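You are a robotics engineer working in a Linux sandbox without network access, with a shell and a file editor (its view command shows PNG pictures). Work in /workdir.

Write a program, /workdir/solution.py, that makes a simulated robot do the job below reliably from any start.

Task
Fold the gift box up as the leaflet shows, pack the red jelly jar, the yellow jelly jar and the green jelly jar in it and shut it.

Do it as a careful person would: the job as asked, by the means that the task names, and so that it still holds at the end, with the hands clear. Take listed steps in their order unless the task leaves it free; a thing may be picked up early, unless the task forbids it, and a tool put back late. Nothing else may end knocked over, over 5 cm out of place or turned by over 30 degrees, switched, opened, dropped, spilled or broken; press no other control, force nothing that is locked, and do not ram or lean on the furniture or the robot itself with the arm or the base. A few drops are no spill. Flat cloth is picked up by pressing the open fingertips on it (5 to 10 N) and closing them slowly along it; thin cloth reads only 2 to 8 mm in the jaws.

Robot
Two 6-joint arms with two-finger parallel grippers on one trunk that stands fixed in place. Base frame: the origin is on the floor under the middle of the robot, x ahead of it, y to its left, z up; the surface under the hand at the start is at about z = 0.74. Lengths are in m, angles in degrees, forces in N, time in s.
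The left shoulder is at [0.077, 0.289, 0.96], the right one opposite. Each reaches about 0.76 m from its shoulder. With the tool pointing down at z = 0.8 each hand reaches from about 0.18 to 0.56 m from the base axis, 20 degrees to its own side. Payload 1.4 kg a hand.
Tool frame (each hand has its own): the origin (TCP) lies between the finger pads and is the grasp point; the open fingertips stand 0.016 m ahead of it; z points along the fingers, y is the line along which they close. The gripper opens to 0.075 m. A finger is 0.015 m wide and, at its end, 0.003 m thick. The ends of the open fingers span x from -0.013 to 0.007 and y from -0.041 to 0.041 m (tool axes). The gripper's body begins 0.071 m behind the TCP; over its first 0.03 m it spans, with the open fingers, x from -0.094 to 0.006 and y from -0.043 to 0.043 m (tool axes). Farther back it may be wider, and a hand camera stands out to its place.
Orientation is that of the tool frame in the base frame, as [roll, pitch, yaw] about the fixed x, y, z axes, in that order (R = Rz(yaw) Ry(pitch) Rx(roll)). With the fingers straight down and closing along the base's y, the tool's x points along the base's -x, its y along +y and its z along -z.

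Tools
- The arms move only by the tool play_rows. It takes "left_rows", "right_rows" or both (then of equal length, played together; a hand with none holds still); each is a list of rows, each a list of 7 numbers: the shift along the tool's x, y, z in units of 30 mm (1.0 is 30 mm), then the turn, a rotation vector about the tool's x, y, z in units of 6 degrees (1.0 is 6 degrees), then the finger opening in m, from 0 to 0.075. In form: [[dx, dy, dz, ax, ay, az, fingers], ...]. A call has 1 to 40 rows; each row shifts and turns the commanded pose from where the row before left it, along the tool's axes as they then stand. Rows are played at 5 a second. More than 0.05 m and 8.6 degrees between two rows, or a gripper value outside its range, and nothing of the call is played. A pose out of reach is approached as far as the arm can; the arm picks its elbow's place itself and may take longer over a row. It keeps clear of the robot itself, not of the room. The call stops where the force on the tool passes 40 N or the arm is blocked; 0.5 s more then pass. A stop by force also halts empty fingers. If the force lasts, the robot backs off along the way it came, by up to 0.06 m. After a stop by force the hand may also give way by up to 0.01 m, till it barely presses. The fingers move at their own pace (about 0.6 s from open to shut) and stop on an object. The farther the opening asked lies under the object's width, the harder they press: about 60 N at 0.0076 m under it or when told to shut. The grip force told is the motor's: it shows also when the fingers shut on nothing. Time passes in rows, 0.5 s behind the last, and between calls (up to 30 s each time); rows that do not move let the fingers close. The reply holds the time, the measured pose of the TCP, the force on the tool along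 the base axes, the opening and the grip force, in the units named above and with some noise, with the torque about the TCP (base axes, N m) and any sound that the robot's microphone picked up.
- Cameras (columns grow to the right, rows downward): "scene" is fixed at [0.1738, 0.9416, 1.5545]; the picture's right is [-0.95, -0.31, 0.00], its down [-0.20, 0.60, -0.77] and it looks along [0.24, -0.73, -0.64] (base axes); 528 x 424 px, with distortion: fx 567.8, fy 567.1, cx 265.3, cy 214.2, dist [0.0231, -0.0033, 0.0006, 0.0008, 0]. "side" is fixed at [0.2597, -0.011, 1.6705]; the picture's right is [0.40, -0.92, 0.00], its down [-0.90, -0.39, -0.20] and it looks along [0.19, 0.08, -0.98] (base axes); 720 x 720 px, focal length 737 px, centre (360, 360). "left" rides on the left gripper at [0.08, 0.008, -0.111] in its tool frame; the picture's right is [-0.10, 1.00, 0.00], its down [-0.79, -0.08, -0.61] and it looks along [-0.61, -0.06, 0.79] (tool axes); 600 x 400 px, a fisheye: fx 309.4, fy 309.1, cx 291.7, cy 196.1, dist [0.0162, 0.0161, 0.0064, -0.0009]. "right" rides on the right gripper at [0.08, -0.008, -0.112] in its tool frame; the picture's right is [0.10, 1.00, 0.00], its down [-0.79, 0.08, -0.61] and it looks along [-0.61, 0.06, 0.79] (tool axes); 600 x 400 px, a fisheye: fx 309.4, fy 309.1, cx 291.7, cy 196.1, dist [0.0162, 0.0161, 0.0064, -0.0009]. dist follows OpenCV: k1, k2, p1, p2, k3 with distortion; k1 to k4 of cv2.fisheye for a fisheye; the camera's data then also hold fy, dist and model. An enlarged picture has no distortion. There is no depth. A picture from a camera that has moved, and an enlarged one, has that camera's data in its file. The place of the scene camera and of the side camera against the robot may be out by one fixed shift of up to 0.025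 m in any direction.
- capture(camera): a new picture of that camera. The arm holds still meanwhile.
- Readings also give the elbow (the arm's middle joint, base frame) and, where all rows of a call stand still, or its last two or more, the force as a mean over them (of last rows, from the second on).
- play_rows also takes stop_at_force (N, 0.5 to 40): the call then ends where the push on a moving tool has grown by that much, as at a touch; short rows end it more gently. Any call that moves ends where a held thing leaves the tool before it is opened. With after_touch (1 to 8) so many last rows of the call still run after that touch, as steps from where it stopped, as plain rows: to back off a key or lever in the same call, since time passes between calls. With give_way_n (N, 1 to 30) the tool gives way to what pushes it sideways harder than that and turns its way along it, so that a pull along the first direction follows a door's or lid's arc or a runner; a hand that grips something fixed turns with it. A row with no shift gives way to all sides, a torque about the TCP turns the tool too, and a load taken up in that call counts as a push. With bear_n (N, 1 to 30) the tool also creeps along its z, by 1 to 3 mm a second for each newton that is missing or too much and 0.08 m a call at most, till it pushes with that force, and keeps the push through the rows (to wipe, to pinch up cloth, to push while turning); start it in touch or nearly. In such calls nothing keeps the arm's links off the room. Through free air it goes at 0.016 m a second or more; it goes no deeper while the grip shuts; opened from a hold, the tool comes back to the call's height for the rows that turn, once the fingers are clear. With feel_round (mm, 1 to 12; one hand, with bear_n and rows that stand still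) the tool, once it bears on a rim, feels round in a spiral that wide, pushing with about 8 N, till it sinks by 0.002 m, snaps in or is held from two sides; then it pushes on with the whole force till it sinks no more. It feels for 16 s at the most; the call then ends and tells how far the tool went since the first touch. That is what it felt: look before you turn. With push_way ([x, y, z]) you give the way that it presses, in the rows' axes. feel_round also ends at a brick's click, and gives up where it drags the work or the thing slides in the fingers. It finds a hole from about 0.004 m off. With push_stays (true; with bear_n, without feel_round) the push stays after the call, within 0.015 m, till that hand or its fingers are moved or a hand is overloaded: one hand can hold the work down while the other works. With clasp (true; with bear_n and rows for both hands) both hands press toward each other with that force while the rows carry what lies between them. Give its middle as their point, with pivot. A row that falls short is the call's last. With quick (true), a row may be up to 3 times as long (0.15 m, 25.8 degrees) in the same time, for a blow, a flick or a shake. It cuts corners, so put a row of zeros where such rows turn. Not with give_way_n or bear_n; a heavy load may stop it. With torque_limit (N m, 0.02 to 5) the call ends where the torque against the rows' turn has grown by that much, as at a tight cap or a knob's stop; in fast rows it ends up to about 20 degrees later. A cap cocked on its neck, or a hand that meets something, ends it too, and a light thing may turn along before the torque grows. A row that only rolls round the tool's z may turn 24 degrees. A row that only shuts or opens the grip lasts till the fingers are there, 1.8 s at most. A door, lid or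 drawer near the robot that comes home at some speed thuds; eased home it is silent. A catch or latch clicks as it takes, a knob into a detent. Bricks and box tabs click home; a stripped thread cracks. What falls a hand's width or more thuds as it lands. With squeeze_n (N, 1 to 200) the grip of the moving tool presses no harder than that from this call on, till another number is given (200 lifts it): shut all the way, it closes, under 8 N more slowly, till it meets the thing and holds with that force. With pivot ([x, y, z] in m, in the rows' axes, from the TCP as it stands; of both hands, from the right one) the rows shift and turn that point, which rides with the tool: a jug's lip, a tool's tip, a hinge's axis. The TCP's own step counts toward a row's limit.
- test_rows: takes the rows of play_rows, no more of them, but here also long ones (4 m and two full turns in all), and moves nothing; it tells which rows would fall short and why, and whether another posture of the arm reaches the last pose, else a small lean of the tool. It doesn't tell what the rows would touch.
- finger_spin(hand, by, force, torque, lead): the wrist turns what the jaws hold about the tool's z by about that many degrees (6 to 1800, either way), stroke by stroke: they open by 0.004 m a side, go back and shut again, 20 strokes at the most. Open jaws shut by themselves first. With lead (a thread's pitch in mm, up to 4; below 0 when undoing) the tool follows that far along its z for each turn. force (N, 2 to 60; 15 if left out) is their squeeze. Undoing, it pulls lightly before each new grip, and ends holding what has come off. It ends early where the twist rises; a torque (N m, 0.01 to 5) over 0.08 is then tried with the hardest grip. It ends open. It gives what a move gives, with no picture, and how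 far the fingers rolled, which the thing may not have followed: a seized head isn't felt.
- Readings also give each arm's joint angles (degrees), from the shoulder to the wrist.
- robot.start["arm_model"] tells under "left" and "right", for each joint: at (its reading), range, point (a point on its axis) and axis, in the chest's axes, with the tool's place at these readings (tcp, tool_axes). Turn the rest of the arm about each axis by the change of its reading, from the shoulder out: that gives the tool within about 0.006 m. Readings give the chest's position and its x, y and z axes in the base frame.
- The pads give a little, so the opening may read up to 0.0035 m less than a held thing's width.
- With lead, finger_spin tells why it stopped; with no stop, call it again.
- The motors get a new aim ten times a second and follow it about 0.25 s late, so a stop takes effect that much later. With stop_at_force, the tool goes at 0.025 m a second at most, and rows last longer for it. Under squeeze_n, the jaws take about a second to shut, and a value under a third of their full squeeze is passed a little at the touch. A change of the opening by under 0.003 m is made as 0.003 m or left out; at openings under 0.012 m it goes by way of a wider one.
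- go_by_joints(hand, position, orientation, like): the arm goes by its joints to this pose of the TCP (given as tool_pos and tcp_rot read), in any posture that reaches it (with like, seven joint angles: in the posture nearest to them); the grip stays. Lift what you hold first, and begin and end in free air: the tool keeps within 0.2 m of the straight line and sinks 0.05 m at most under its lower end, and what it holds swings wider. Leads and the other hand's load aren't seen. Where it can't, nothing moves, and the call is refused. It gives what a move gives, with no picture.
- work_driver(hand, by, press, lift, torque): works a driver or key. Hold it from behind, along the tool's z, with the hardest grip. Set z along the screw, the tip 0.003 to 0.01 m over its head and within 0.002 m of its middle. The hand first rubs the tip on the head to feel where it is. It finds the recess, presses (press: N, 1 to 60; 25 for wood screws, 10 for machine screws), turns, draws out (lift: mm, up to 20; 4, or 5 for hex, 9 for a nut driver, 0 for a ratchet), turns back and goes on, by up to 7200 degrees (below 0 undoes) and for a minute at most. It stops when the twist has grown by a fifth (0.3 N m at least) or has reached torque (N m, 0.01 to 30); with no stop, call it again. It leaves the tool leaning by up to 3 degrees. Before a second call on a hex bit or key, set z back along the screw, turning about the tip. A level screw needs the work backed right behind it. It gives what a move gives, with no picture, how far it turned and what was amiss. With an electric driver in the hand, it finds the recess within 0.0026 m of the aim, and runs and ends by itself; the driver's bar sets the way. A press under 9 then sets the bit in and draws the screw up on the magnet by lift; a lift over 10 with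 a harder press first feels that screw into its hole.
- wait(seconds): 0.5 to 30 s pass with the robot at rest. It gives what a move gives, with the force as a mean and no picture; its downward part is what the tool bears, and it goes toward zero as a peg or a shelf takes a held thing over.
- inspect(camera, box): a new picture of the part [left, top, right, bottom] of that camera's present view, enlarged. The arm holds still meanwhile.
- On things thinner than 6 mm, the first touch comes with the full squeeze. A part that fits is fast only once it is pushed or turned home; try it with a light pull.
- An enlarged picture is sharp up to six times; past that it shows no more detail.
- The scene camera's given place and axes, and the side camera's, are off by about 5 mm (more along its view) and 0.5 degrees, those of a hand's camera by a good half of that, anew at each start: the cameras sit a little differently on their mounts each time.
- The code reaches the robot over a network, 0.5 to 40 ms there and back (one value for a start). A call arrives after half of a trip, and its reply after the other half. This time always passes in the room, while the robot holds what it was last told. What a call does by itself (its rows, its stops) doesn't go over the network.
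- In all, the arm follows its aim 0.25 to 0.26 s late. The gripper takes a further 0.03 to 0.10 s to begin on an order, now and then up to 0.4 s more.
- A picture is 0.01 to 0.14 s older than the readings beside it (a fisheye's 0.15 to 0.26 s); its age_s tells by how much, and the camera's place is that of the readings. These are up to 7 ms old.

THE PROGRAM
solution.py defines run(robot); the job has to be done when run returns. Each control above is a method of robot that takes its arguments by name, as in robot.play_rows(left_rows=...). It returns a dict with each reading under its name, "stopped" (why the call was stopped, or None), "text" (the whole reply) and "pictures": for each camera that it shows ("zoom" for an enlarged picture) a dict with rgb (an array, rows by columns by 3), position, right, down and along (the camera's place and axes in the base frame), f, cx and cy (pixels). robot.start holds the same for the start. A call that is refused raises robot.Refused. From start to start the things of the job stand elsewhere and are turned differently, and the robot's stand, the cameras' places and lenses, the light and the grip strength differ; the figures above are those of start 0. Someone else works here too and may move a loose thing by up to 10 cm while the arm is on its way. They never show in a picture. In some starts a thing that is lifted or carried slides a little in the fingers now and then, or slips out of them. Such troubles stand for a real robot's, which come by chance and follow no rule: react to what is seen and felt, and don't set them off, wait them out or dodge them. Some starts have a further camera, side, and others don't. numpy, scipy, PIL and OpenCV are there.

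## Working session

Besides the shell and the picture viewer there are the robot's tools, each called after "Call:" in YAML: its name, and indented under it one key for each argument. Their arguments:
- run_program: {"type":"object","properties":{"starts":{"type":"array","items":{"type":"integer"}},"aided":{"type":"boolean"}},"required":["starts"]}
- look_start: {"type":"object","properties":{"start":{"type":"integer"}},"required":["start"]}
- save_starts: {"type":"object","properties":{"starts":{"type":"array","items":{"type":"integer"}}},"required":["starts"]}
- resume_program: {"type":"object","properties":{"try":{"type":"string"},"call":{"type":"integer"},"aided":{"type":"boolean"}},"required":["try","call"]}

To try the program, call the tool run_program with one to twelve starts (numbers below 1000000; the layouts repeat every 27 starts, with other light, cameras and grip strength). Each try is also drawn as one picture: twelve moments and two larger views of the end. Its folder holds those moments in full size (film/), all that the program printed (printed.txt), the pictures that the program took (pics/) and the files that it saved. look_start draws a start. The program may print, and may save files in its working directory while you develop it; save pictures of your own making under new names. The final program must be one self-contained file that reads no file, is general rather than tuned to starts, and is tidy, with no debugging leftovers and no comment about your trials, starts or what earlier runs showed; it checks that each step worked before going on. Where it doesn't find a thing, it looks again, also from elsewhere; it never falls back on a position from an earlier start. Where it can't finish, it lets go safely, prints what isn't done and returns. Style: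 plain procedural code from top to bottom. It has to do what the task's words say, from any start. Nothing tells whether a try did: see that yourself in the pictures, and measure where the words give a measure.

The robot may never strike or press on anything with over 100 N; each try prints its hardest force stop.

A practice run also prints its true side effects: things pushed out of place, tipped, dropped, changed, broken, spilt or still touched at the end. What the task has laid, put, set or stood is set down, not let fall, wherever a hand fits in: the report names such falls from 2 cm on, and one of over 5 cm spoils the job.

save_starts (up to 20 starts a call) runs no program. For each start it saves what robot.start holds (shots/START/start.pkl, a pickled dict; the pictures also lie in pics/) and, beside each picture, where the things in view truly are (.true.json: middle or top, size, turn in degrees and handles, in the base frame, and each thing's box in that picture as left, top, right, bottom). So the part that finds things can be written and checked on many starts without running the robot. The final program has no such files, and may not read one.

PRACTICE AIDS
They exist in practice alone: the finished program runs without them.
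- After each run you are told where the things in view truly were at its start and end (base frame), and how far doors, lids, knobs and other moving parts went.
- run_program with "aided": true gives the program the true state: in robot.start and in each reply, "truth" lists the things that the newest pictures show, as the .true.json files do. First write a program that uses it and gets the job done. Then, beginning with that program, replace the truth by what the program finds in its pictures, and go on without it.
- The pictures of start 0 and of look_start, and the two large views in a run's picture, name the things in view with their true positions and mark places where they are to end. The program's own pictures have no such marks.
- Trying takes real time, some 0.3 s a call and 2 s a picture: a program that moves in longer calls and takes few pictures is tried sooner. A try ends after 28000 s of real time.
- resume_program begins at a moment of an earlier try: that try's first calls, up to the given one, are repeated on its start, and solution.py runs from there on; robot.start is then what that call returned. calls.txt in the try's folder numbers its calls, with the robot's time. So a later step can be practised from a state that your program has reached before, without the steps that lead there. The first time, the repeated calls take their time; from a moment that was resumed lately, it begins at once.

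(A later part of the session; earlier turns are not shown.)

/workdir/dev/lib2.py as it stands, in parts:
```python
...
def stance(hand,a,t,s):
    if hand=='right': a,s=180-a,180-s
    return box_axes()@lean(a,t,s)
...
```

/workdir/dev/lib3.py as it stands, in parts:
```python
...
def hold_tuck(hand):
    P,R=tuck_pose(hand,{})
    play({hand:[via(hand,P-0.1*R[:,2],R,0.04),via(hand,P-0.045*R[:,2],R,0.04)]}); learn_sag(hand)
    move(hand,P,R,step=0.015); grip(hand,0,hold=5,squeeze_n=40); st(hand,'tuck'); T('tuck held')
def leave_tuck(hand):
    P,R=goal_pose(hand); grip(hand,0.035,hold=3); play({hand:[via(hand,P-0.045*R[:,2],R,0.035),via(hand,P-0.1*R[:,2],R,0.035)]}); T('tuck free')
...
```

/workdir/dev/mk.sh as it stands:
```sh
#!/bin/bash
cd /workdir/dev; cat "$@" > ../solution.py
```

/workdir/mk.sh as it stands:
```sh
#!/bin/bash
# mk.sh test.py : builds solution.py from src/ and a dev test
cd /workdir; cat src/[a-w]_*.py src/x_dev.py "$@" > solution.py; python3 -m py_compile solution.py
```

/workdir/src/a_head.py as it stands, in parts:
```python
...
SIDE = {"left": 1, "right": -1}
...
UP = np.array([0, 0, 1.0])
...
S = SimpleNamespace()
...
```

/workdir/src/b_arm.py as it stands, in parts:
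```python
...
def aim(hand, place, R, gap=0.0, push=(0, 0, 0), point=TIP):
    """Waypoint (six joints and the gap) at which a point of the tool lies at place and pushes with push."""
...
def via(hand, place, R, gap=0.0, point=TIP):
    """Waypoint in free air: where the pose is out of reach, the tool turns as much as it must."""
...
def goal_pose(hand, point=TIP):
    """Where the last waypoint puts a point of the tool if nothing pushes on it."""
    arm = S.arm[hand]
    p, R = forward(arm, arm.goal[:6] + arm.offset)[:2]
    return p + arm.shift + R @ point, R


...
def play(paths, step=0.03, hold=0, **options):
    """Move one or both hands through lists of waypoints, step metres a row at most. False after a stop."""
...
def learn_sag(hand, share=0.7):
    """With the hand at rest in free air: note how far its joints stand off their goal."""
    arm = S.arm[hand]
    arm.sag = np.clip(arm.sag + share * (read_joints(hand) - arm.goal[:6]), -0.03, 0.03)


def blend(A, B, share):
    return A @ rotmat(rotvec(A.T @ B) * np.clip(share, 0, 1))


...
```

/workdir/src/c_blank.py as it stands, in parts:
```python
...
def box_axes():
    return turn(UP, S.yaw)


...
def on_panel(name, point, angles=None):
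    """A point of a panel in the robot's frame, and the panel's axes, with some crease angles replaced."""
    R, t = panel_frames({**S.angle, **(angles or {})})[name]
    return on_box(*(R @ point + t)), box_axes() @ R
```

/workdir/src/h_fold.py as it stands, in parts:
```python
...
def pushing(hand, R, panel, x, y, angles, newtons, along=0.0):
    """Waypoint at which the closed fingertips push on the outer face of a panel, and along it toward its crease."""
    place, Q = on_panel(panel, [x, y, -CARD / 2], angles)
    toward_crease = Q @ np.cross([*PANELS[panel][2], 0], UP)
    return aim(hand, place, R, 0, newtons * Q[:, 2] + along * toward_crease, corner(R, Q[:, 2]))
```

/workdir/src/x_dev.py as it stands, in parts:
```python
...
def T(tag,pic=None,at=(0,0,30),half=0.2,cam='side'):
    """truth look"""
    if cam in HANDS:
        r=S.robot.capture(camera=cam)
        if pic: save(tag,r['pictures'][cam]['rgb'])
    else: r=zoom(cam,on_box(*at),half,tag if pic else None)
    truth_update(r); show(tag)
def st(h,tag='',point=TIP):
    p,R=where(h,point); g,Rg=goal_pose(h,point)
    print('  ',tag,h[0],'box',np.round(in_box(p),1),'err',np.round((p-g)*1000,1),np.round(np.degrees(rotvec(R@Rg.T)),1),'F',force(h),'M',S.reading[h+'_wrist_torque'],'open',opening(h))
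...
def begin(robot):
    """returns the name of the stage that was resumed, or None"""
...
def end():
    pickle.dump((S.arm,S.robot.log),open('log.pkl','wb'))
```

```bash
cd /workdir; cat src/x_dev.py dev/lib2.py dev/lib3.py
```

```text
# ================================================================ dev harness
import pickle, os, glob, time
np.set_printoptions(precision=3,suppress=True,linewidth=170)
class Wrapped:
    def __init__(s,r,n): s.r=r; s.n=n; s.start=r.start; s.Refused=r.Refused; s.log=[]
    def __getattr__(s,k):
        f=getattr(s.r,k)
        def g(**kw):
            s.n+=1; out=f(**kw); s.last=out
            if k not in('capture','inspect','test_rows'):
                extra=[l for l in out['text'].split('\n') if not any(l.startswith(k) for k in ('left_','right_','clock','chest','left joints','right joints','stops so far'))]
                if extra: print('   !',s.n,extra)
                if hasattr(S,'arm'): s.log.append((s.n,{h:(S.arm[h].goal.copy(),S.arm[h].sag.copy(),S.arm[h].slide.copy()) for h in HANDS},{a:b for a,b in out.items() if a not in('pictures','truth')}))
            return out
        return g
NAMES={'front wall':'front','back wall':'back','lid':'lid','tuck flap':'tuck'}
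for a,b in (('right','+'),('left','-')):
    NAMES.update({a+' front ear':'front ear'+b,a+' back ear':'back ear'+b,a+' lid wing':'wing'+b,a+' outer wall':'outer'+b,a+' wall top':'top'+b,a+' inner wall':'inner'+b})
def things(r):
    t=r['truth']
    if isinstance(t,dict): t=t['things']
    return {x['name'].replace('gift box ',''):x for x in t}
def truth_update(r):
    t=things(r)
    for k,v in t.items():
        if 'now' in v: S.angle[NAMES[k]]=v['now']
    if 'gift box' in t:
        b=t['gift box']; c=np.array(b['centre'][:2]); Fm=panel_frames(S.angle)
        L={}
        for k in t:
            if NAMES.get(k) in ('front','back','lid','tuck','outer+','outer-','top+','top-','inner+','inner-'):
                n=NAMES[k]; R,tt=Fm[n]; L[k]=(R@[*PANELS[n][1],0]+tt)[:2]/1000
        f=lambda x: np.concatenate([x[:2]+turn(UP,x[2])[:2,:2]@L[k]-t[k]['pivot'][:2] for k in L]+[x[:2]-c,[(x[2]-b['yaw'])*0.001]])
        x=least_squares(f,[*c,b['yaw']]).x; S.centre=x[:2]; S.yaw=x[2]; S.tilt=b.get('tilt')
    return t
def zoom(cam,P,half,name=None):
    c=S.fixed[cam]; (u,v),z=project(c,P); h=half*c['f']/z; H,W=c['size']
    r=S.robot.inspect(camera=cam,box=[int(np.clip(a,0,m)) for a,m in ((u-h,W),(v-h,H),(u+h,W),(v+h,H))])
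    if name: save(name,r['pictures']['zoom']['rgb'])
    return r
def save(name,rgb):
    S.shot=getattr(S,'shot',0)+1; cv2.imwrite('v%02d_%s.jpg'%(S.shot,name),rgb[...,::-1])
def show(tag):
    old=getattr(S,'shown',{}); S.shown=old; ch={k:v for k,v in S.angle.items() if abs(v-old.get(k,0))>0.9}; old.update(ch)
    print('>>',tag,' '.join('%s=%.0f'%(k.replace(' ear','E'),v) for k,v in ch.items()),'| c',np.round(S.centre*1000,1),'yaw %.1f'%S.yaw,'tilt %s'%S.tilt if S.tilt else '')
def T(tag,pic=None,at=(0,0,30),half=0.2,cam='side'):
    """truth look"""
    if cam in HANDS:
        r=S.robot.capture(camera=cam)
        if pic: save(tag,r['pictures'][cam]['rgb'])
    else: r=zoom(cam,on_box(*at),half,tag if pic else None)
    truth_update(r); show(tag)
def st(h,tag='',point=TIP):
    p,R=where(h,point); g,Rg=goal_pose(h,point)
    print('  ',tag,h[0],'box',np.round(in_box(p),1),'err',np.round((p-g)*1000,1),np.round(np.degrees(rotvec(R@Rg.T)),1),'F',force(h),'M',S.reading[h+'_wrist_torque'],'open',opening(h))
def stage(name):
    d={k:v for k,v in vars(S).items() if k not in('robot','shot')}
    d['n']=S.robot.n; d['reading']={k:v for k,v in S.reading.items() if k!='pictures'}
    key='%s_%s'%(os.path.basename(os.getcwd()),name)
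    pickle.dump(d,open('/workdir/state/%s.pkl'%key,'wb'))
    open('/workdir/state/index.txt','a').write('%s %s %s\n'%(key,fingerprint(S.reading),S.robot.n))
    print('== STAGE',name,'try',os.path.basename(os.getcwd()),'call',S.robot.n,'clock',S.reading['clock'])
def fingerprint(r): return '%.0f_'%r['clock']+'_'.join('%.0f'%(v*1000) for h in HANDS for v in r[h+'_tool_pos'])
def mark(name):
    S.reading=S.robot.wait(seconds=0.5); stage(name)
def begin(robot):
    """returns the name of the stage that was resumed, or None"""
    if robot.start.get('clock',0)>0.5:
        me=np.array([float(v) for v in fingerprint(robot.start).split('_')])
        rows=[l.split() for l in open('/workdir/state/index.txt')][::-1]
        key,fp,n=min(rows,key=lambda r:np.abs(np.array([float(v) for v in r[1].split('_')])-me).sum())
        vars(S).update(pickle.load(open('/workdir/state/%s.pkl'%key,'rb'))); S.robot=Wrapped(robot,S.n); S.reading=robot.start; S.clicks=getattr(S,'clicks',0)
        print('resumed',key,fp,fingerprint(robot.start)); return key.split('_',2)[2]
    S.angle={}; truth_update(robot.start)
    S.fixed={k:{**{a:b for a,b in c.items() if a!='rgb'},'size':c['rgb'].shape[:2]} for k,c in robot.start['pictures'].items() if k not in HANDS}
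    wake(Wrapped(robot,0))
def end():
    pickle.dump((S.arm,S.robot.log),open('log.pkl','wb'))
def arc(hand,R,wall,x,pairs,F=0,along=0):
    s=1 if wall=='back' else -1
    return [pushing(hand,R,wall,x,s*(51+r),{wall:a},F*50/r,along) for a,r in pairs]
def get_under(hand,R,x,y):
    pt=corner(R,-UP); s=np.sign(y); P=on_box(x,y+s*10,0)
    hover({hand:(P,R,pt)}); P1=land(hand,P,R,pt)
    play({hand:[aim(hand,P1+0.002*UP,R,point=pt),aim(hand,P1+0.002*UP-0.022*s*box_axes()[:,1],R,point=pt)]},step=0.008)
def overbend(hand,R,wall,x,top=158):
    A=lambda *a,**k:{hand:arc(hand,R,wall,x,*a,**k)}
    play(A([(132,48),(140,46)],2.5,3),step=0.008)
    play(A([(top,45)],11,7),step=0.008); st(hand,'top'); T('top')
    play(A([(140,39),(130,36),(120,33)],2,3),step=0.01)
    play(A([(105,30),(90,28),(70,28)],0.5,1),step=0.012)
    p,_=goal_pose(hand); move(hand,p-0.1*R[:,2]); T('out')
def stance(hand,a,t,s):
    if hand=='right': a,s=180-a,180-s
    return box_axes()@lean(a,t,s)
def hold_front(hand):
    R=stance(hand,0,38,0); P=on_panel('front',[-SIDE[hand]*58,-89,0])[0]
    hover({hand:(P+0.03*UP,R,TIP)},0.04,0.05); move(hand,P,step=0.015); grip(hand,0,hold=5,squeeze_n=50); st(hand,'gripped'); T('gripped')
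    p,R=goal_pose(hand); S.hold=(hand,in_box(p),box_axes().T@R)
def carry(centre,yaw):
    hand,p,R=S.hold; c0,y0=S.centre,S.yaw; swing=wrap(yaw-y0); way=[]
    for t in np.linspace(0,1,2+int(abs(swing)/12)):
        S.centre,S.yaw=c0+(centre-c0)*t,y0+swing*t
        way.append(aim(hand,on_box(*p)+0.003*UP,box_axes()@R))
    way.append(aim(hand,on_box(*p),box_axes()@R,push=-2*UP))
    play({hand:way},step=0.02)
def fold_ear(hand,wall,top=163):
    e=-SIDE[hand]; ear=wall+' ear'+('+' if e>0 else '-'); s=1 if wall=='back' else -1
    if wall=='back': Rs=lambda b:blend(stance(hand,25,50,-30),stance(hand,20,40,-45),(b-20)/140); r,z=35,15
    else: Rs=lambda b:stance(hand,0,38,0); r,z=32,32
    W=lambda b,F=0,rr=r:pushing(hand,Rs(b),ear,e*(88.5+rr),s*(51+z),{ear:b},F)
    P,Q=on_panel(ear,[e*(88.5+r),s*(51+z),-11],{ear:0}); out=box_axes()@[e,0,0]
    play({hand:[via(hand,P+0.07*out+0.07*UP,Rs(0)),aim(hand,P+0.04*out+0.01*UP,Rs(0))]}); learn_sag(hand)
    play({hand:[aim(hand,P,Rs(0))]},step=0.02); T('at')
    play({hand:[W(b,1.2) for b in range(0,100,15)]},step=0.012); T('90')
    play({hand:[W(b,1.2) for b in [*range(105,top-5,15),top]]},step=0.01); st(hand,'top'); T('top')
    play({hand:[W(b) for b in range(top-15,50,-20)]},step=0.015)
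    p,R=goal_pose(hand); play({hand:[via(hand,p-0.05*R[:,2],R),via(hand,p-0.1*R[:,2]+0.03*out,R)]}); T('done')
def release():
    hand=S.hold[0]; p,R=goal_pose(hand); grip(hand,0.035,hold=3); move(hand,p+0.05*UP); play({hand:[via(hand,p+0.05*UP-0.08*R[:,2],R)]})
def nudge_back(hand,top=97):
    R=stance(hand,10,40,0); e=-SIDE[hand]
    def at_(a,x=108): return via(hand,on_panel('back',[e*x,51+118,-7],{'back':a})[0],R)
    a0=S.angle['back']-10
    play({hand:[at_(a0,175),at_(a0)]})
    play({hand:[at_(a) for a in np.linspace(a0,top,5)]},step=0.01); T('pushed')
    play({hand:[at_(80),at_(70),at_(70,175)]},step=0.02); T('nudged')
def tilted_hold(e,deg):
    hand,p,R=S.hold; pivot=np.array([-e*90.8,0,0]); Q=turn([0,-e,0],deg)
    return aim(hand,on_box(*(pivot+Q@(p-pivot)))+0.0006*deg*UP,box_axes()@Q@R,push=-2*UP*(deg==0))
def roll_over(hand,y=-24):
    e=-SIDE[hand]; end='+' if e>0 else '-'; holder=S.hold[0]
    Rt=lambda t: box_axes()@turn([0,e,0],t)@lean(90,20,90)
    R=Rt(50); pt=corner(R,-UP)
    play({holder:[tilted_hold(e,3.5)]},step=0.01); T('tilted')
    hover({hand:(on_box(e*226,y,2),R,pt)})
    play({hand:[aim(hand,on_box(e*226,y,4),R,point=pt),aim(hand,on_box(e*198,y,4),R,point=pt)]},step=0.01); st(hand,'under',pt)
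    W=lambda a,F=1: pushing(hand,R,'outer'+end,e*(90.8+np.interp(a,[10,70],[107,97])),y,{'outer'+end:a},F)
    play({hand:[W(8)],holder:[tilted_hold(e,0)]},step=0.01); T('8')
    play({hand:[W(a) for a in (20,32,44,56,68,80,90)]},step=0.02); T('90')
    def over(th):
        r=np.interp(th,[0,70,130],[34,34,40]); R=Rt(np.interp(th,[0,95],[50,0]))
        P,Q=on_panel('inner'+end,[e*(153.7+r),y,-CARD/2],{'outer'+end:90,'top'+end:min(th*0.8,88),'inner'+end:th-min(th*0.8,88)})
        gap=np.interp(th,[10,75],[0,1])*(np.interp(th,[100,130],[102,97])-e*in_box(P)[0])/1000
        return aim(hand,P,R,gap,2*Q[:,2],finger(R,gap+0.003,box_axes()@[e,0,0]))
    for seq in ((10,20,30,40,50),(60,70,80,90),(100,110,120,130),(140,150,160,170)):
        play({hand:[over(t) for t in seq]},step=0.005,squeeze_n=200); st(hand,'over'); T('over%d'%seq[-1])
def clinch(hand,y=-24):
    e=-SIDE[hand]; R=box_axes()@lean(90,20,90); c=S.clicks
    grip(hand,0,hold=7,squeeze_n=35); st(hand,'hard'); T('clinched')
    grip(hand,0,hold=3,squeeze_n=11); print(S.reading[hand+'_gripper_force'])
    for F,z in ((17,13),(22,9)):
        play({hand:[aim(hand,on_box(e*88,y,z),R,0,-F*UP)]},step=0.004,hold=2); st(hand,'down'); T('down')
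        if S.clicks>c: break
    play({hand:[aim(hand,where(hand)[0],R,0)]},step=0.01)
    grip(hand,0.03,hold=3,squeeze_n=200); move(hand,goal_pose(hand)[0]-0.08*R[:,2]); T('rolled')

def lid_back(hand,low=-50):
    e=-SIDE[hand]; R=stance(hand,60,45,60)
    def at_(a,off=0,F=0):
        P,Q=on_panel('lid',[e*45,200,CARD/2+off],{'lid':a}); return aim(hand,P,R,0,-F*Q[:,2],corner(R,-Q[:,2]))
    play({hand:[at_(0,40),at_(0,5)]}); T('near')
    play({hand:[at_(a,0,1.3) for a in np.linspace(0,low,6)]},step=0.015); T('pushed',1,(0,50,90),0.2,'scene')
    play({hand:[at_(a) for a in (low+15,-15,0)]+[at_(0,40)]},step=0.02); T('lid back')
O3=np.zeros(3)
def pick_jar(hand,P,bearing,t):
    R=lean(bearing,t,bearing); P=np.r_[P[:2],TABLE+0.031]
    play({hand:[via(hand,P+0.11*UP,R,WIDE,O3)]},step=0.04)
    move(hand,P+0.045*UP,R,point=O3); learn_sag(hand); move(hand,P,R,point=O3,step=0.02)
    grip(hand,0,hold=6,squeeze_n=40); st(hand,'jar',O3)
    move(hand,P+0.11*UP,R,point=O3,step=0.025)
def pack_jar(hand,x,t):
    R=stance(hand,0,t,0)
    play({hand:[via(hand,on_box(210,-25,125),R,0,O3),via(hand,on_box(x+60,-20,125),R,0,O3)]}); play({hand:[aim(hand,on_box(x,-8,105),R,0,point=O3),aim(hand,on_box(x,-2,55),R,0,point=O3)]},step=0.02); learn_sag(hand)
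    move(hand,on_box(x,-2,31.5),point=O3,step=0.008,hold=1); st(hand,'down',O3)
    grip(hand,opening(hand)+0.007,hold=3); move(hand,on_box(x,-2,70),point=O3,step=0.015); play({hand:[aim(hand,on_box(x+10,-10,110),R,0.05,point=O3),via(hand,on_box(210,-25,125),R,0.05,O3)]})
def tuck_pose(hand,ang,phi=-28,r=26,x=55):
    e=-SIDE[hand]
    P,Q=on_panel('tuck',[e*x,208.7+r,0],ang); a=np.radians(phi)
    z=Q@[-e*np.cos(a),np.sin(a),0]; xx=-(Q@[e*np.sin(a),np.cos(a),0])
    return P,np.stack([xx,np.cross(z,xx),z],1)
def hold_tuck(hand):
    P,R=tuck_pose(hand,{})
    play({hand:[via(hand,P-0.1*R[:,2],R,0.04),via(hand,P-0.045*R[:,2],R,0.04)]}); learn_sag(hand)
    move(hand,P,R,step=0.015); grip(hand,0,hold=5,squeeze_n=40); st(hand,'tuck'); T('tuck held')
def leave_tuck(hand):
    P,R=goal_pose(hand); grip(hand,0.035,hold=3); play({hand:[via(hand,P-0.045*R[:,2],R,0.035),via(hand,P-0.1*R[:,2],R,0.035)]}); T('tuck free')
def fold_wing(hand,top=166):
    e=-SIDE[hand]; w='wing'+('+' if e>0 else '-'); r,y=35,158
    Rs=lambda b:blend(stance(hand,20,50,-10),stance(hand,25,55,-15),(b-20)/140)
    W=lambda b,F=0:pushing(hand,Rs(b),w,e*(82.6+r),y,{w:b},F)
    P,Q=on_panel(w,[e*(82.6+r),y,-11],{w:0}); out=box_axes()@[e,0,0]
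    play({hand:[via(hand,P+0.08*out+0.04*UP,Rs(0)),aim(hand,P+0.04*out+0.01*UP,Rs(0))]}); learn_sag(hand)
    play({hand:[aim(hand,P,Rs(0))]},step=0.02); T('at')
    play({hand:[W(b,1.8) for b in range(0,100,15)]},step=0.012); T('90')
    play({hand:[W(b,1.8) for b in [*range(105,top-5,15),top]]},step=0.01); st(hand,'top'); T('top',1,(0,50,100),0.2,'scene')
    play({hand:[W(b) for b in range(top-15,50,-20)]},step=0.015)
    p,R=goal_pose(hand); play({hand:[via(hand,p-0.05*R[:,2],R),via(hand,p-0.1*R[:,2]+0.03*out,R)]}); T('done')
def prebend(hand,top=92):
    l0,t0=S.angle['lid'],S.angle['tuck']
    W=lambda l,t:aim(hand,*tuck_pose(hand,{'lid':l,'tuck':t}))
    play({hand:[W(l0+(-15-l0)*s,t0+(top-t0)*s) for s in np.linspace(0,1,8)[1:]]},step=0.02); st(hand,'bent'); T('bent')
    play({hand:[W(-15,t) for t in (75,60,45)]},step=0.02)
def fork(hand,l,t,tilt,g,r,F=0,side=12):
    R=box_axes()@turn([1,0,0],tilt)@box_axes().T@stance(hand,0,side,0)
    P,Q=on_panel('tuck',[-SIDE[hand]*40,208.7+r,-0.8],{'lid':l,'tuck':t})
    along=on_panel('lid',[0,0,0],{'lid':l})[1][:,1]
    return aim(hand,P,R,g,-F*along,finger(R,g+0.001,box_axes()[:,1]))
def shut(hand):
    r=34; l0,t0=S.angle['lid'],S.angle['tuck']; o=OTHER[hand]; e=-SIDE[o]
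    F=lambda *a:fork(hand,*a)
    R=box_axes()@turn([1,0,0],18)@box_axes().T@stance(hand,0,20,0); pt=finger(R,0.071,box_axes()[:,1])
    P,Q=on_panel('tuck',[-SIDE[hand]*40,208.7+r,-0.8])
    play({hand:[via(hand,P+0.045*UP-0.09*e*box_axes()[:,0],R,0.07,pt),via(hand,P+0.035*UP,R,0.07,pt),via(hand,P+0.01*UP,R,0.07,pt)]},squeeze_n=200); learn_sag(hand); T('over')
    play({hand:[F(l0,t0,18,0.07,r,0,20),F(l0+12,t0+5,16,0.07,r,1,16),F(14,56,14,0.07,r,2)]},step=0.008); T('14,56',1,(0,0,100),0.17,'scene')
    play({hand:[F(18,66,13,0.07,r,3),F(22,78,12,0.07,r,3.5)]},step=0.008); T('22,78')
    play({hand:[F(26,90,11,0.065,r,4),F(30,102,10,0.055,r,4.5),F(33,113,9,0.048,r,4.5)]},step=0.008); st(hand,'bent'); T('33,113',1,(0,0,100),0.17,'scene')
    play({hand:[F(35,114,10,0.043,r,4),F(37,114,11,0.038,r,2)]},step=0.004,hold=2); st(hand,'pinch'); T('pinch')
    play({hand:[F(l,114,l-33,0.038,r,0) for l in (46,54,60,66)]},step=0.008); st(hand,'in'); T('in',1,(0,0,70),0.17,'scene')
    mark('in')
def press_shut(hand):
    o=OTHER[hand]; e=-SIDE[o]; R=stance(o,20,35,0)
    def W(l,off=0,F=0):
        P,Q=on_panel('lid',[e*45,190,-CARD/2-off],{'lid':l}); return aim(o,P,R,0,F*Q[:,2],corner(R,Q[:,2]))
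    l=S.angle['lid']
    play({o:[via(o,on_box(e*150,-30,160),R),W(l,30),W(l,5)]}); learn_sag(o); play({o:[W(l+1,0,1.5)]},step=0.005); T('held')
    p,Ra=goal_pose(hand); grip(hand,0.06,hold=3); T('open'); move(hand,p-0.06*Ra[:,2]); play({hand:[via(hand,on_box(-e*170,-40,170),Ra)]}); T('left')
    play({o:[W(a,0,3) for a in (75,82,88)]},step=0.005); st(o,'88'); T('88')
    play({o:[W(91,0,8)]},step=0.005,hold=2); st(o,'90'); T('90')
    play({o:[W(90),W(90,50)]},step=0.01); park(*HANDS); T('shut',1,(0,0,50),0.15,'scene')
    S.robot.wait(seconds=10); T('later',1,(0,0,50),0.15,'side')
```

```bash
cd /workdir; cat dev/t4.py dev/t5.py dev/t6.py dev/t9.py; cat dev/pl.py dev/pl2.py; cat runs/051*/printed.txt; ls runs/051*
```

```text
def run(robot):
    at=begin(robot)
    if at=='cal':
        S.angle={}
        for i in range(6):
            slide_once(np.array([0.43,0.08]),0); T('slid')
            if abs(S.yaw)<4 and np.linalg.norm(on_box(*HUB)[:2]-[0.43,0.08])<0.01: break
        park('right'); mark('O1'); at='O1'
    if at=='O1':
        y=box_axes()[:,1]
        crimp('left',on_box(-20,208.7,CARD),y,0.0515,32); T('tuck',1,(0,200,10),0.12,'scene')
        crimp('left',on_box(-40,-51,CARD),-y,0.0573,32); T('front',1,(0,-60,10),0.12,'side')
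        park('left'); T('both',1,cam='scene',at=(0,50,0),half=0.25)
        mark('crimped')
    end()
def arc(hand,R,wall,x,pairs,F=0,along=0):
    s=1 if wall=='back' else -1
    return [pushing(hand,R,wall,x,s*(51+r),{wall:a},F*50/r,along) for a,r in pairs]
def get_under(hand,R,x,y):
    pt=corner(R,-UP); s=np.sign(y); P=on_box(x,y+s*10,0)
    hover({hand:(P,R,pt)}); P1=land(hand,P,R,pt)
    play({hand:[aim(hand,P1+0.002*UP,R,point=pt),aim(hand,P1+0.002*UP-0.022*s*box_axes()[:,1],R,point=pt)]},step=0.008)
def finish(hand,R,wall,x,held,top=158):
    A=lambda *a,**k:{hand:arc(hand,R,wall,x,*a,**k)}
    play(A([(a,53) for a in range(85,125,10)],2.5),step=0.012)
    play(A([(125,50)],2.5,2.5),step=0.01); st(hand,'125'); T('125')
    o=OTHER[hand]; let_go(o,held)
    if wall=='back': move(o,goal_pose(o)[0]+[0,-0.1,0])
    T('alone')
    play(A([(132,48),(140,46)],2.5,3),step=0.008)
    for F in (6,10,14):
        play(A([(top,45)],F,3),step=0.008); st(hand,'top'); T('top',F==14,(0,0,50),0.2,'side')
    play(A([(140,39),(130,36),(120,33)],2,3),step=0.01); st(hand,'120'); T('120')
    play(A([(105,30),(90,28),(70,28)],0.5,1),step=0.012); T('released')
    p,_=goal_pose(hand); move(hand,p-0.1*R[:,2]); T('out')
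def run(robot):
    at=begin(robot)
    if at=='crimped':
        held=hold_down('right',44,-35,lean(77,43,-6),16); T('held')
        R=lean(-90,52,0); x=5
        get_under('left',R,x,260)
        play({'left':arc('left',R,'back',x,[(a,194) for a in (6,*range(15,130,10))],2.5)},step=0.025)
        play({'left':arc('left',R,'back',x,[(115,194),(105,194),(95,192),(90,170),(87,130),(85,90),(83,55)],1)},step=0.03); st('left','low'); T('low')
        finish('left',R,'back',x,held)
        park('left')
        mark('back'); at='back'
    if at=='back':
        R=lean(88,52,5); x=-45
        Rh=lean(50,11,-3); play({'left':[aim('left',np.array([0.28,0.2,0.98]),DOWN),aim('left',np.array([0.28,S.centre[1]-0.01,0.98]),DOWN),aim('left',on_box(-30,0,130),Rh)]}); T('over',1,(0,0,50),0.25,'scene')
        held=hold_down('left',10,12,Rh,16); T('held',1,(0,0,50),0.2,'side')
        get_under('right',R,x,-107); T('under')
        play({'right':arc('right',R,'front',x,[(a,48) for a in range(25,80,10)],2.5)},step=0.012); T('75',1,(0,0,50),0.2,'side')
        finish('right',R,'front',x,held,152)
        mark('front')
    end()
def arc(hand,R,wall,x,pairs,F=0,along=0):
    s=1 if wall=='back' else -1
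    return [pushing(hand,R,wall,x,s*(51+r),{wall:a},F*50/r,along) for a,r in pairs]
def get_under(hand,R,x,y):
    pt=corner(R,-UP); s=np.sign(y); P=on_box(x,y+s*10,0)
    hover({hand:(P,R,pt)}); P1=land(hand,P,R,pt)
    play({hand:[aim(hand,P1+0.002*UP,R,point=pt),aim(hand,P1+0.002*UP-0.022*s*box_axes()[:,1],R,point=pt)]},step=0.008)
def overbend(hand,R,wall,x,top=158):
    A=lambda *a,**k:{hand:arc(hand,R,wall,x,*a,**k)}
    play(A([(132,48),(140,46)],2.5,3),step=0.008)
    play(A([(top,45)],11,7),step=0.008); st(hand,'top'); T('top')
    play(A([(140,39),(130,36),(120,33)],2,3),step=0.01)
    play(A([(105,30),(90,28),(70,28)],0.5,1),step=0.012)
    p,_=goal_pose(hand); move(hand,p-0.1*R[:,2]); T('out')
def stance(hand,a,t,s):
    if hand=='right': a,s=180-a,180-s
    return box_axes()@lean(a,t,s)
def hold_front(hand):
    R=stance(hand,0,38,0); P=on_panel('front',[-SIDE[hand]*58,-89,0])[0]
    hover({hand:(P+0.03*UP,R,TIP)},0.04,0.05); move(hand,P,step=0.015); grip(hand,0,hold=5,squeeze_n=50); st(hand,'gripped'); T('gripped')
    p,R=goal_pose(hand); S.hold=(hand,in_box(p),box_axes().T@R)
def carry(centre,yaw):
    hand,p,R=S.hold; c0,y0=S.centre,S.yaw; swing=wrap(yaw-y0); way=[]
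    for t in np.linspace(0,1,2+int(abs(swing)/12)):
        S.centre,S.yaw=c0+(centre-c0)*t,y0+swing*t
        way.append(aim(hand,on_box(*p)+0.003*UP,box_axes()@R))
    way.append(aim(hand,on_box(*p),box_axes()@R,push=-2*UP))
    play({hand:way},step=0.02)
def run(robot):
    at=begin(robot)
    for h in HANDS: S.arm[h].range=np.radians(S.robot.r.start['arm_model'][h]['range'])[LIVE]+[0.03,-0.03] if 'arm_model' in robot.start else S.arm[h].range+[0.03,-0.03]*np.array(at=='back')
    if at=='back':
        R=lean(88,52,5); x=-45
        Rh=lean(50,11,-3); door=lambda:[via('left',np.array([0.28,0.2,0.97]),DOWN),via('left',np.array([0.28,S.centre[1]-0.01,0.96]),lean(0,10)),via('left',on_box(-70,-5,110),lean(20,15,-3))]
        play({'left':door()}); T('over')
        held=hold_down('left',0,12,Rh,16); T('held')
        get_under('right',R,x,-107)
        play({'right':arc('right',R,'front',x,[(a,50) for a in range(25,125,10)],2.5)+arc('right',R,'front',x,[(125,50)],2.5,2.5)},step=0.012); T('125')
        P,Rh,pt=held; play({'left':[aim('left',P,Rh,point=pt),aim('left',P+0.02*UP,Rh,point=pt)]},step=0.012); play({'left':door()[:0:-1]}); T('alone')
        overbend('right',R,'front',x); park('right')
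        mark('front'); at='front'
    if at=='front':
        hold_front('left'); T('hold',1,(0,0,50),0.2,'scene')
        carry(np.array([0.42,0.03]),-90); T('O2',1,(0,0,50),0.2,'side'); st('left')
        mark('O2')
    end()
def run(robot):
    at=begin(robot)
    print({k:round(v,1) for k,v in S.angle.items()})
    zoom('scene',on_box(-85,10,60),0.06,'L'); zoom('scene',on_box(85,10,60),0.06,'R')
    zoom('side',on_box(-85,10,60),0.06,'L'); zoom('side',on_box(85,10,60),0.06,'R')
    R=stance('left',0,10,0); play({'left':[via('left',on_box(-130,15,110),R,0.075)]},hold=2); T('wrist',1,cam='left')
    T('wrist',1,cam='right')
exec(open('/workdir/dev/off.py').read())
from scipy.spatial import ConvexHull
import functools, itertools
_s=pickle.load(open('/workdir/shots/19/start.pkl','rb')); S.reading=_s
S.arm={h:make_arm(_s,h) for h in HANDS}
for h in HANDS: S.arm[h].goal=np.r_[S.arm[h].at,0]; S.arm[h].shift=np.zeros(3)
S.angle={}
exec(open('/workdir/dev/geo.py').read().split('MID = 0.8')[1].split('def fill')[1].join(['def fill','']))
@functools.lru_cache(None)
def hulls(hand,g):
    return {k:(v,np.unique(np.round(ConvexHull(v).equations,5),axis=0)) for k,v in hand_parts(hand,g).items()}
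def link_balls(arm,q):
    p,R,pts,ax=forward(arm,q); B=[]
    def cap(a,b,r):
        n=int(np.linalg.norm(b-a)/0.025)+2
        B.append(np.c_[np.linspace(a,b,n),np.full(n,r)])
    cap(pts[1],pts[2],0.04); cap(pts[2],pts[3],0.04)
    cap(pts[3]-0.02*ax[3],pts[3]+0.02*ax[3],0.04)
    cap(pts[3],pts[4],0.036); cap(pts[4],pts[4]-ax[4]*0.04,0.035)
    return np.vstack(B)
@functools.lru_cache(None)
def hand_cloud(hand,g):
    out=[]
    for k,(v,_) in hulls(hand,g).items():
        for s in ConvexHull(v).simplices:
            a,b,c=v[s]; n=int(max(np.linalg.norm(a-b),np.linalg.norm(a-c),np.linalg.norm(c-b))/14)+1
            out+= [a+(b-a)*i/n+(c-a)*j/n for i in range(n+1) for j in range(n+1-i)]
    out=np.array(out); _,i=np.unique(np.round(out/10),axis=0,return_index=True)
    return np.vstack([out[i]]+[v for v,_ in hulls(hand,g).values()])
def sdist(hand,g,p,R,P):
    L=(P-p)@R*1000
    return {k:(L@e[:,:3].T+e[:,3]).max(1) for k,(v,e) in hulls(hand,g).items()}
FILL={n:fill(p[3],7.0) for n,p in PANELS.items()}
FN=np.concatenate([[n]*len(v) for n,v in FILL.items()])
def cloud(ang):
    Fm=panel_frames(ang)
    return np.array([*S.centre,TABLE])+np.vstack([FILL[n]@Fm[n][0].T+Fm[n][1] for n in FILL])@box_axes().T/1000
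def solve(h,P,R,g=0.0,pt=TIP):
    arm=S.arm[h]; p=P-R@pt; q,miss=inverse(arm,p,R,arm.at)
    return SimpleNamespace(h=h,p=p,R=R,g=round(g,3),q=q,miss=miss)
def clear(o,C,touch=(),cap=30):
    """clearances (mm) of a solved hand; touch: panels that the fingertips may touch"""
    arm=S.arm[o.h]; out={}
    if o.miss>1e-3: return {'MISS':-100-o.miss*1000}
    m=np.degrees(np.minimum(o.q-arm.range[:,0],arm.range[:,1]-o.q)); m[2]-=15
    out['q%d'%(m.argmin()+1)]=m.min()
    o.balls=link_balls(arm,o.q); o.cloud=o.p+hand_cloud(o.h,o.g)/1000@o.R.T
    for k,(v,_) in hulls(o.h,o.g).items():
        if k[:3] not in('tip','mid'): out[k+'/table']=(o.p[2]+v@o.R[2]/1000).min()*1000-740
    Pb=np.vstack([np.c_[o.cloud,np.zeros(len(o.cloud))],o.balls[8:]]); out['BODY']=(np.maximum(Pb[:,0]-0.15,Pb[:,2]-0.895)-Pb[:,3]).min()*1000
    near=np.linalg.norm(C-o.p+o.R[:,2]*0.08,axis=1)<0.19; free=~np.isin(FN[near],touch)
    if near.any():
        for k,d in sdist(o.h,o.g,o.p,o.R,C[near]).items():
            if k[:3]=='tip': d=np.where(free,d+4,np.where(d<-2.5,d+2.5,99))
            if k[:3]=='mid': d=np.where(free,d+2,d+6)
            i=d.argmin(); out[k+'/'+FN[near][i]]=d[i]
    d=(np.linalg.norm(C[::3,None]-o.balls[10:,:3],axis=2)-o.balls[10:,3]).min(1)*1000; out['arm/'+FN[::3][d.argmin()]]=d.min()
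    return out
def worst(d,n=1):
    k=sorted(d,key=d.get); return d[k[0]],' '.join('%s %.0f'%(a,d[a]) for a in k[:n])
def pair(a,b):
    ds=[]
    for a,b in((a,b),(b,a)):
        ds.append(min(d.min() for d in sdist(a.h,a.g,a.p,a.R,b.cloud).values()))
        ds.append((np.linalg.norm(a.cloud[::2,None]-b.balls[:,:3],axis=2)-b.balls[:,3]).min()*1000)
    ds.append((np.linalg.norm(a.balls[:,None,:3]-b.balls[:,:3],axis=2)-b.balls[:,3]-a.balls[:,None,3]).min()*1000)
    return min(ds)
def draw(hands,ang,views=((0,90),(0,0),(-90,0),(-30,30)),size=350,span=0.5,tag=''):
    c,Rb=on_box(0,0),box_axes(); Fm=panel_frames(ang); faces=[]
    for n,(Q,t) in Fm.items():
        o=np.c_[np.array(PANELS[n][3],float),np.zeros(len(PANELS[n][3]))]
        m=o.mean(0)
        for a,b in zip(o,np.roll(o,-1,0)):
            faces.append((c+(np.array([a,b,m])@Q.T+t)@Rb.T/1000,(110,160,210),1))
    balls=[]
    for o in hands:
        for k,(v,e) in hulls(o.h,o.g).items():
            for s in ConvexHull(v).simplices: faces.append((o.p+v[s]/1000@o.R.T,(200,120,90) if o.h=='left' else (90,180,90),0))
        balls+=list(link_balls(S.arm[o.h],o.q))
    ims=[]
    for az,el in views:
        a,e=np.radians([az,el]); f=np.array([np.cos(a)*np.cos(e),np.sin(a)*np.cos(e),-np.sin(e)]); r=np.array([np.sin(a),-np.cos(a),0]); d=np.cross(f,r)
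        im=np.full((size,size,3),255,np.uint8); o=c+[0,0,0.08]
        px=lambda P:np.round(np.stack([(P-o)@r,(P-o)@d],-1)*size/span+size/2).astype(np.int32)
        if el==0: cv2.line(im,(0,int(px(c)[1])),(size,int(px(c)[1])),(0,0,0))
        items=[(P.mean(0)@f,P,col,k) for P,col,k in faces]+[(b[:3]@f,b,(190,190,190),2) for b in balls]
        for z,P,col,k in sorted(items,key=lambda t:-t[0]):
            if k==2: cv2.circle(im,tuple(map(int,px(P[:3]))),int(P[3]*size/span),col,1); continue
            n=np.cross(P[1]-P[0],P[2]-P[0]); n/=np.linalg.norm(n)+1e-12
            cv2.fillConvexPoly(im,px(P),tuple(float(x)*(0.55+0.45*abs(n@(f+0.5*d+0.3*r))/1.16) for x in col))
            if k: cv2.line(im,*[tuple(map(int,u)) for u in px(P[:2])],(0,0,120))
        cv2.putText(im,tag,(3,14),0,0.5,(0,0,255)); ims.append(im)
    return np.hstack(ims)
def rand_lean(rng,tmax=75,tmin=0): return (round(rng.uniform(-180,180)/5)*5,round(np.sqrt(rng.uniform(tmin**2,tmax**2))/5)*5,round(rng.uniform(-180,180)/5)*5)
def score(h,sits,cut=-1e9):
    """sits: iterable of (P,R,g,pt,cloud,touch)"""
    best=(99,''); os_=[]
    for i,(P,R,g,pt,C,touch) in enumerate(sits):
        o=solve(h,P,R,g,pt); w=worst(clear(o,C,touch)); os_.append(o)
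        if w[0]<best[0]: best=(w[0],'#%d %s'%(i,w[1]))
        if best[0]<cut: break
    return best[0],best[1],os_
def search(h,make,sample,n=600,cut=0,keep=40,seed=0,top=6,steps=None):
    rng=np.random.default_rng(seed); out={}
    for i in range(n):
        if out and i>n//3 and i%2:
            ks=sorted(out,key=lambda k:-out[k][0])[:keep]; k=ks[rng.integers(len(ks))]
            k=tuple(int(a+(5 if steps is None else steps[j])*rng.integers(-2,3)) for j,a in enumerate(k))
        else: k=tuple(int(a) for a in sample(rng))
        if k in out: continue
        sits=make(*k)
        if sits is None: continue
        r=score(h,sits,cut)
        if r[0]>=cut: out[k]=r
    ks=sorted(out,key=lambda k:-out[k][0])
    for k in ks[:top]: print('  ',h,k,'%.0f'%out[k][0],out[k][1])
    return [(k,*out[k]) for k in ks]
def best_pairs(A,B,n=40,top=6,cap=20):
    res=[]
    for a in A[:n]:
        for b in B[:n]:
            lim=min(a[1],b[1],cap)
            if len(res)>=top and lim<=res[top-1][0]: continue
            d=1e9
            for x,y in zip(a[3],itertools.cycle(b[3])):
                d=min(d,pair(x,y))
                if d<5: break
            res.append((min(lim,d-15),a[0],a[1],b[0],b[1],d,a,b)); res.sort(key=lambda r:-r[0])
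    for r in res[:top]: print('  PAIR %.0f'%r[0],r[1],'%.0f'%r[2],r[3],'%.0f'%r[4],'arms %.0f'%r[5])
    return res
def push_sit(R,panel,x,y,ang,touch=None):
    P,Q=on_panel(panel,[x,y,-CARD/2],ang)
    return (P,R,0.0,corner(R,Q[:,2]),cloud({**S.angle,**ang}),touch or (panel,))
def between(A,B,t): return A@rotmat(rotvec(A.T@B)*np.clip(t,0,1))
def sv(h,s): return solve(h,*s[:4])
def rep(h,sits,n=2):
    for i,s in enumerate(sits):
        o=sv(h,s); print('   ',i,worst(clear(o,s[4],s[5]),n)[1],np.round(np.degrees(o.q)))
def stance(hand,a,t,s):
    if hand=='right': a,s=180-a,180-s
    return box_axes()@lean(a,t,s)
exec(open('/workdir/dev/pl.py').read())
S.centre=np.array([0.42,0.03]); S.yaw=-90
base={'front':90,'back':89}
for e in '+-':
    for k in ('front ear','back ear','outer','top','inner'): base[k+e]=90
    base['wing'+e]=87
S.angle=base
def tuck_grip(hand,ang,phi,cam=1,r=16,x=66):
    e=-SIDE[hand]
    P,Q=on_panel('tuck',[e*x,208.7+r,0],ang); a=np.radians(phi)
    z=Q@[-e*np.cos(a),np.sin(a),0]; xx=cam*(Q@[e*np.sin(a),np.cos(a),0])
    return P,np.stack([xx,np.cross(z,xx),z],1)
def show_(h,sits,other=None,n=1):
    out=[]
    for s in sits:
        o=sv(h,s); w=worst(clear(o,s[4],s[5]),n)[1]
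        if other is not None and o.miss<1e-3: w+=' P%.0f'%pair(o,other)
        out.append(w)
    return ' | '.join(out)
resumed 050_start19_flaps 533_443_256_925_456_-119_953 533_443_256_925_456_-119_953
>> over  | c [421.2  38.5] yaw -91.4 
>> 14,56 back=91 lid=14 tuck=59 | c [421.3  38.5] yaw -91.5 
>> 22,78 lid=25 tuck=80 | c [421.2  38.4] yaw -91.4 
   bent r box [ 39.    4.2 114.8] err [-3.2  0.7 -1.3] [-0.   0.6  0.1] F [-0.9 -0.2  1.5] M [-0.06, 0.06, 0.03] open 0.0483
>> 33,113 tuck=118 | c [421.4  38.4] yaw -91.4 
   pinch r box [ 38.1   2.7 111.3] err [ 7.7  1.5 -0.1] [ 0.1 -1.6 -0.2] F [ 1.2  0.7 -0.3] M [0.01, -0.01, 0.0] open 0.0373
>> pinch lid=27 tuck=129 | c [420.1  38.1] yaw -92.0 
   in r box [ 34.9 -11.   89.6] err [15.1  4.6 15.7] [ 0.8 -5.  -0.5] F [0.6 0.4 3.2] M [0.02, -0.09, -0.02] open 0.0373
>> in top+=97 wing-=88 inner+=84 lid=46 tuck=135 wing+=88 | c [416.5  39.1] yaw -93.5 
== STAGE in try 051_start19 call 435 clock 551.4
   ! 436 ['left hand out of reach, approached as far as the arm can: row 20 (row 20: the arm would meet the other arm; short by 0.018 m and 0.0 degrees)']
   ! 437 ['left hand out of reach, approached as far as the arm can: row 1 (row 1: the arm would meet the other arm; short by 0.004 m and 0.0 degrees)']
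>> held lid=54 tuck=131 | c [416.5  38.9] yaw -93.5 
>> open lid=47 tuck=95 | c [416.4  39. ] yaw -93.6 
>> left back=86 top+=96 wing-=86 lid=-27 tuck=103 wing+=84 | c [325.9 -86.8] yaw -87.5 tilt 31
   ! 444 ['left hand out of reach, approached as far as the arm can: row 39 (row 39: the arm would meet the other arm; short by 0.006 m and 0.0 degrees)']
   88 l box [-62.2 -10.6  80. ] err [0. 0. 0.] [0. 0. 0.] F [4.  7.9 4.4] M [-0.48, 0.17, 0.15] open 0.0
>> 88 wing-=97 lid=-53 tuck=112 | c [ 279.8 -142.5] yaw -89.3 tilt 43
   ! 446 ['left hand out of reach, approached as far as the arm can: row 1 (row 1: the arm would meet the other arm; short by 0.004 m and 0.0 degrees)']
   90 l box [-117.    34.    79.9] err [0. 0. 0.] [0. 0. 0.] F [3.7 8.2 4. ] M [-0.49, 0.13, 0.12] open 0.0
>> 90  | c [ 279.6 -142.5] yaw -89.5 tilt 43
   ! 448 ['left hand out of reach, approached as far as the arm can: row 1 (row 1: the arm would meet the other arm; short by 0.009 m and 1.0 degrees)']
>> shut wing-=86 lid=-50 tuck=74 | c [ 285.  -390.5] yaw 189.3 tilt 54
>> later  | c [ 284.6 -388.1] yaw 191.0 tilt 53
calls.txt
film
film.png
log.pkl
pics
printed.txt
solution.py
v01_14,56.jpg
v02_33,113.jpg
v03_in.jpg
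v04_shut.jpg
v05_later.jpg
```

```bash
cd /workdir; cat > dev/t9.py <<'EOF'
def fold_wing(hand,top=166,F=1.8,hold=0):
    e=-SIDE[hand]; w='wing'+('+' if e>0 else '-'); r,y=35,158
    Rs=lambda b:blend(stance(hand,20,50,-10),stance(hand,25,55,-15),(b-20)/140)
    W=lambda b,F=0:pushing(hand,Rs(b),w,e*(82.6+r),y,{w:b},F)
    P,Q=on_panel(w,[e*(82.6+r),y,-11],{w:0}); out=box_axes()@[e,0,0]
    play({hand:[via(hand,P+0.08*out+0.04*UP,Rs(0)),aim(hand,P+0.04*out+0.01*UP,Rs(0))]}); learn_sag(hand)
    play({hand:[aim(hand,P,Rs(0))]},step=0.02); T('at')
    play({hand:[W(b,1.8) for b in range(0,100,15)]},step=0.012); T('90')
    play({hand:[W(b,1.8) for b in range(105,160,15)]},step=0.01)
    for top,F,wait in ((170,2,0),(170,2,10),(178,3,0),(184,4,0)):
        play({hand:[W(b,1.8) for b in (105,120,135,150)]+[W(165,F),W(top,F)]},step=0.01); st(hand,'top'); T('top %d'%top); print(S.angle[w],S.angle['lid'])
        if wait: S.robot.wait(seconds=wait); T('waited')
        play({hand:[W(b) for b in range(top-15,60,-20)]+[W(70)]},step=0.015); T('rest'); print(S.angle[w])
    p,R=goal_pose(hand); play({hand:[via(hand,p-0.05*R[:,2],R),via(hand,p-0.1*R[:,2]+0.03*out,R)]}); T('done')
def run(robot):
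    at=begin(robot); T('start')
    hold_tuck('left'); fold_wing('right'); leave_tuck('left')
    S.robot.wait(seconds=30); T('later'); print(S.angle['wing+'])
    end()
EOF
./mk.sh dev/lib2.py dev/lib3.py dev/t9.py; cat runs/050*/printed.txt | tail -40
```

```text
resumed 048_start19_tray 415_271_392_997_268_-395_994 415_271_392_997_268_-395_993
   jar r box [285.2  55.3  29.5] err [-0.4 -0.8 -1.5] [-0.1 -0.1 -0.3] F [-1.5 -0.5  2. ] M [0.01, 0.01, 0.03] open 0.0405
   down r box [-45.9  -2.   34.7] err [-0.1 -1.1  3.2] [-0.2  0.  -0.1] F [ 0.  -1.8  5.1] M [0.06, 0.03, 0.01] open 0.0405
>> packed  | c [419.3  35. ] yaw -91.5 
   jar r box [263.7 207.7  30.6] err [-0.1 -2.1 -0.4] [ 0.2 -0.2 -0.2] F [-0.2 -0.8  1.6] M [-0.04, 0.01, 0.05] open 0.0405
   down r box [ 0.9 -2.2 33.5] err [-0.2 -0.9  2. ] [-0.  -0.1 -0.2] F [-1.  -1.7  4.5] M [0.05, 0.03, 0.03] open 0.0405
>> packed  | c [419.3  35. ] yaw -91.5 
   jar r box [359.9 206.2  29.3] err [ 0.8 -1.2 -1.7] [ 0.1  0.1 -0. ] F [-0.5  0.4  1. ] M [0.05, 0.04, 0.03] open 0.0405
   down r box [48.3 -1.2 32.4] err [ 0.8 -1.4  0.9] [-0.2 -0.1  0.1] F [-2.  -1.6  3. ] M [-0.03, 0.05, 0.02] open 0.0405
>> packed  | c [419.3  35. ] yaw -91.5 
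[array([-48.9,  -3.6,  23. ]), array([43.2, -4.1, 23. ]), array([-3.9, -4.4, 23. ])]
== STAGE packed try 050_start19 call 382 clock 486.1
   tuck l box [-54.   85.9 180.8] err [ 1.1 -1.   1.1] [-0.4 -0.2 -0. ] F [-0.9  0.3  0.5] M [-0.06, -0.01, 0.03] open 0.0014
>> tuck held tuck=12 | c [419.4  35.1] yaw -91.6 
>> at lid=-19 tuck=13 wing+=-13 | c [417.8  38.8] yaw -91.1 
>> 90 top-=86 lid=-20 tuck=16 wing+=92 | c [416.9  39.6] yaw -91.4 
   top r box [ 41.9  60.7 116.8] err [-0.5  3.6  4.5] [ 0.6 -0.   0.5] F [-2.7 -0.9  1. ] M [0.0, 0.04, -0.01] open 0.0
>> top wing+=166 | c [417.   39.5] yaw -91.4 
>> done tuck=15 wing+=84 | c [417.   38.8] yaw -91.9 
>> tuck free lid=-16 | c [417.1  38.7] yaw -91.8 
   tuck r box [ 53.5  83.8 179.4] err [ 0.5  1.4 -0.4] [-0.2  0.   0. ] F [ 0.1 -0.6 -0.8] M [0.08, -0.02, 0.1] open 0.0014
>> tuck held tuck=14 | c [417.   38.7] yaw -91.9 
>> at wing-=-11 lid=-18 tuck=15 | c [415.4  36.3] yaw -92.3 
>> 90 wing-=91 lid=-19 tuck=18 | c [415.1  35.6] yaw -92.4 
   top l box [-44.1  59.2 112.1] err [-0.6 -1.4 -0.7] [-0.1  0.7  0. ] F [-0.9  0.6 -0.8] M [0.02, 0.04, 0.01] open 0.0
>> top wing-=170 | c [415.1  35.9] yaw -92.4 
>> done wing-=86 lid=-18 tuck=16 | c [415.6  37.1] yaw -92.2 
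   bent r box [ 51.8  52.8 160.2] err [-1.   3.3 -0.7] [0.1 0.  0.5] F [-0.8 -0.6  0.7] M [-0.01, 0.08, 0.06] open 0.0014
>> bent lid=-12 tuck=89 | c [417.   38.1] yaw -91.2 
>> tuck free tuck=41 | c [421.1  38.5] yaw -91.4 
>> flaps  | c [421.1  38.5] yaw -91.4 
== STAGE flaps try 050_start19 call 421 clock 533.3
```

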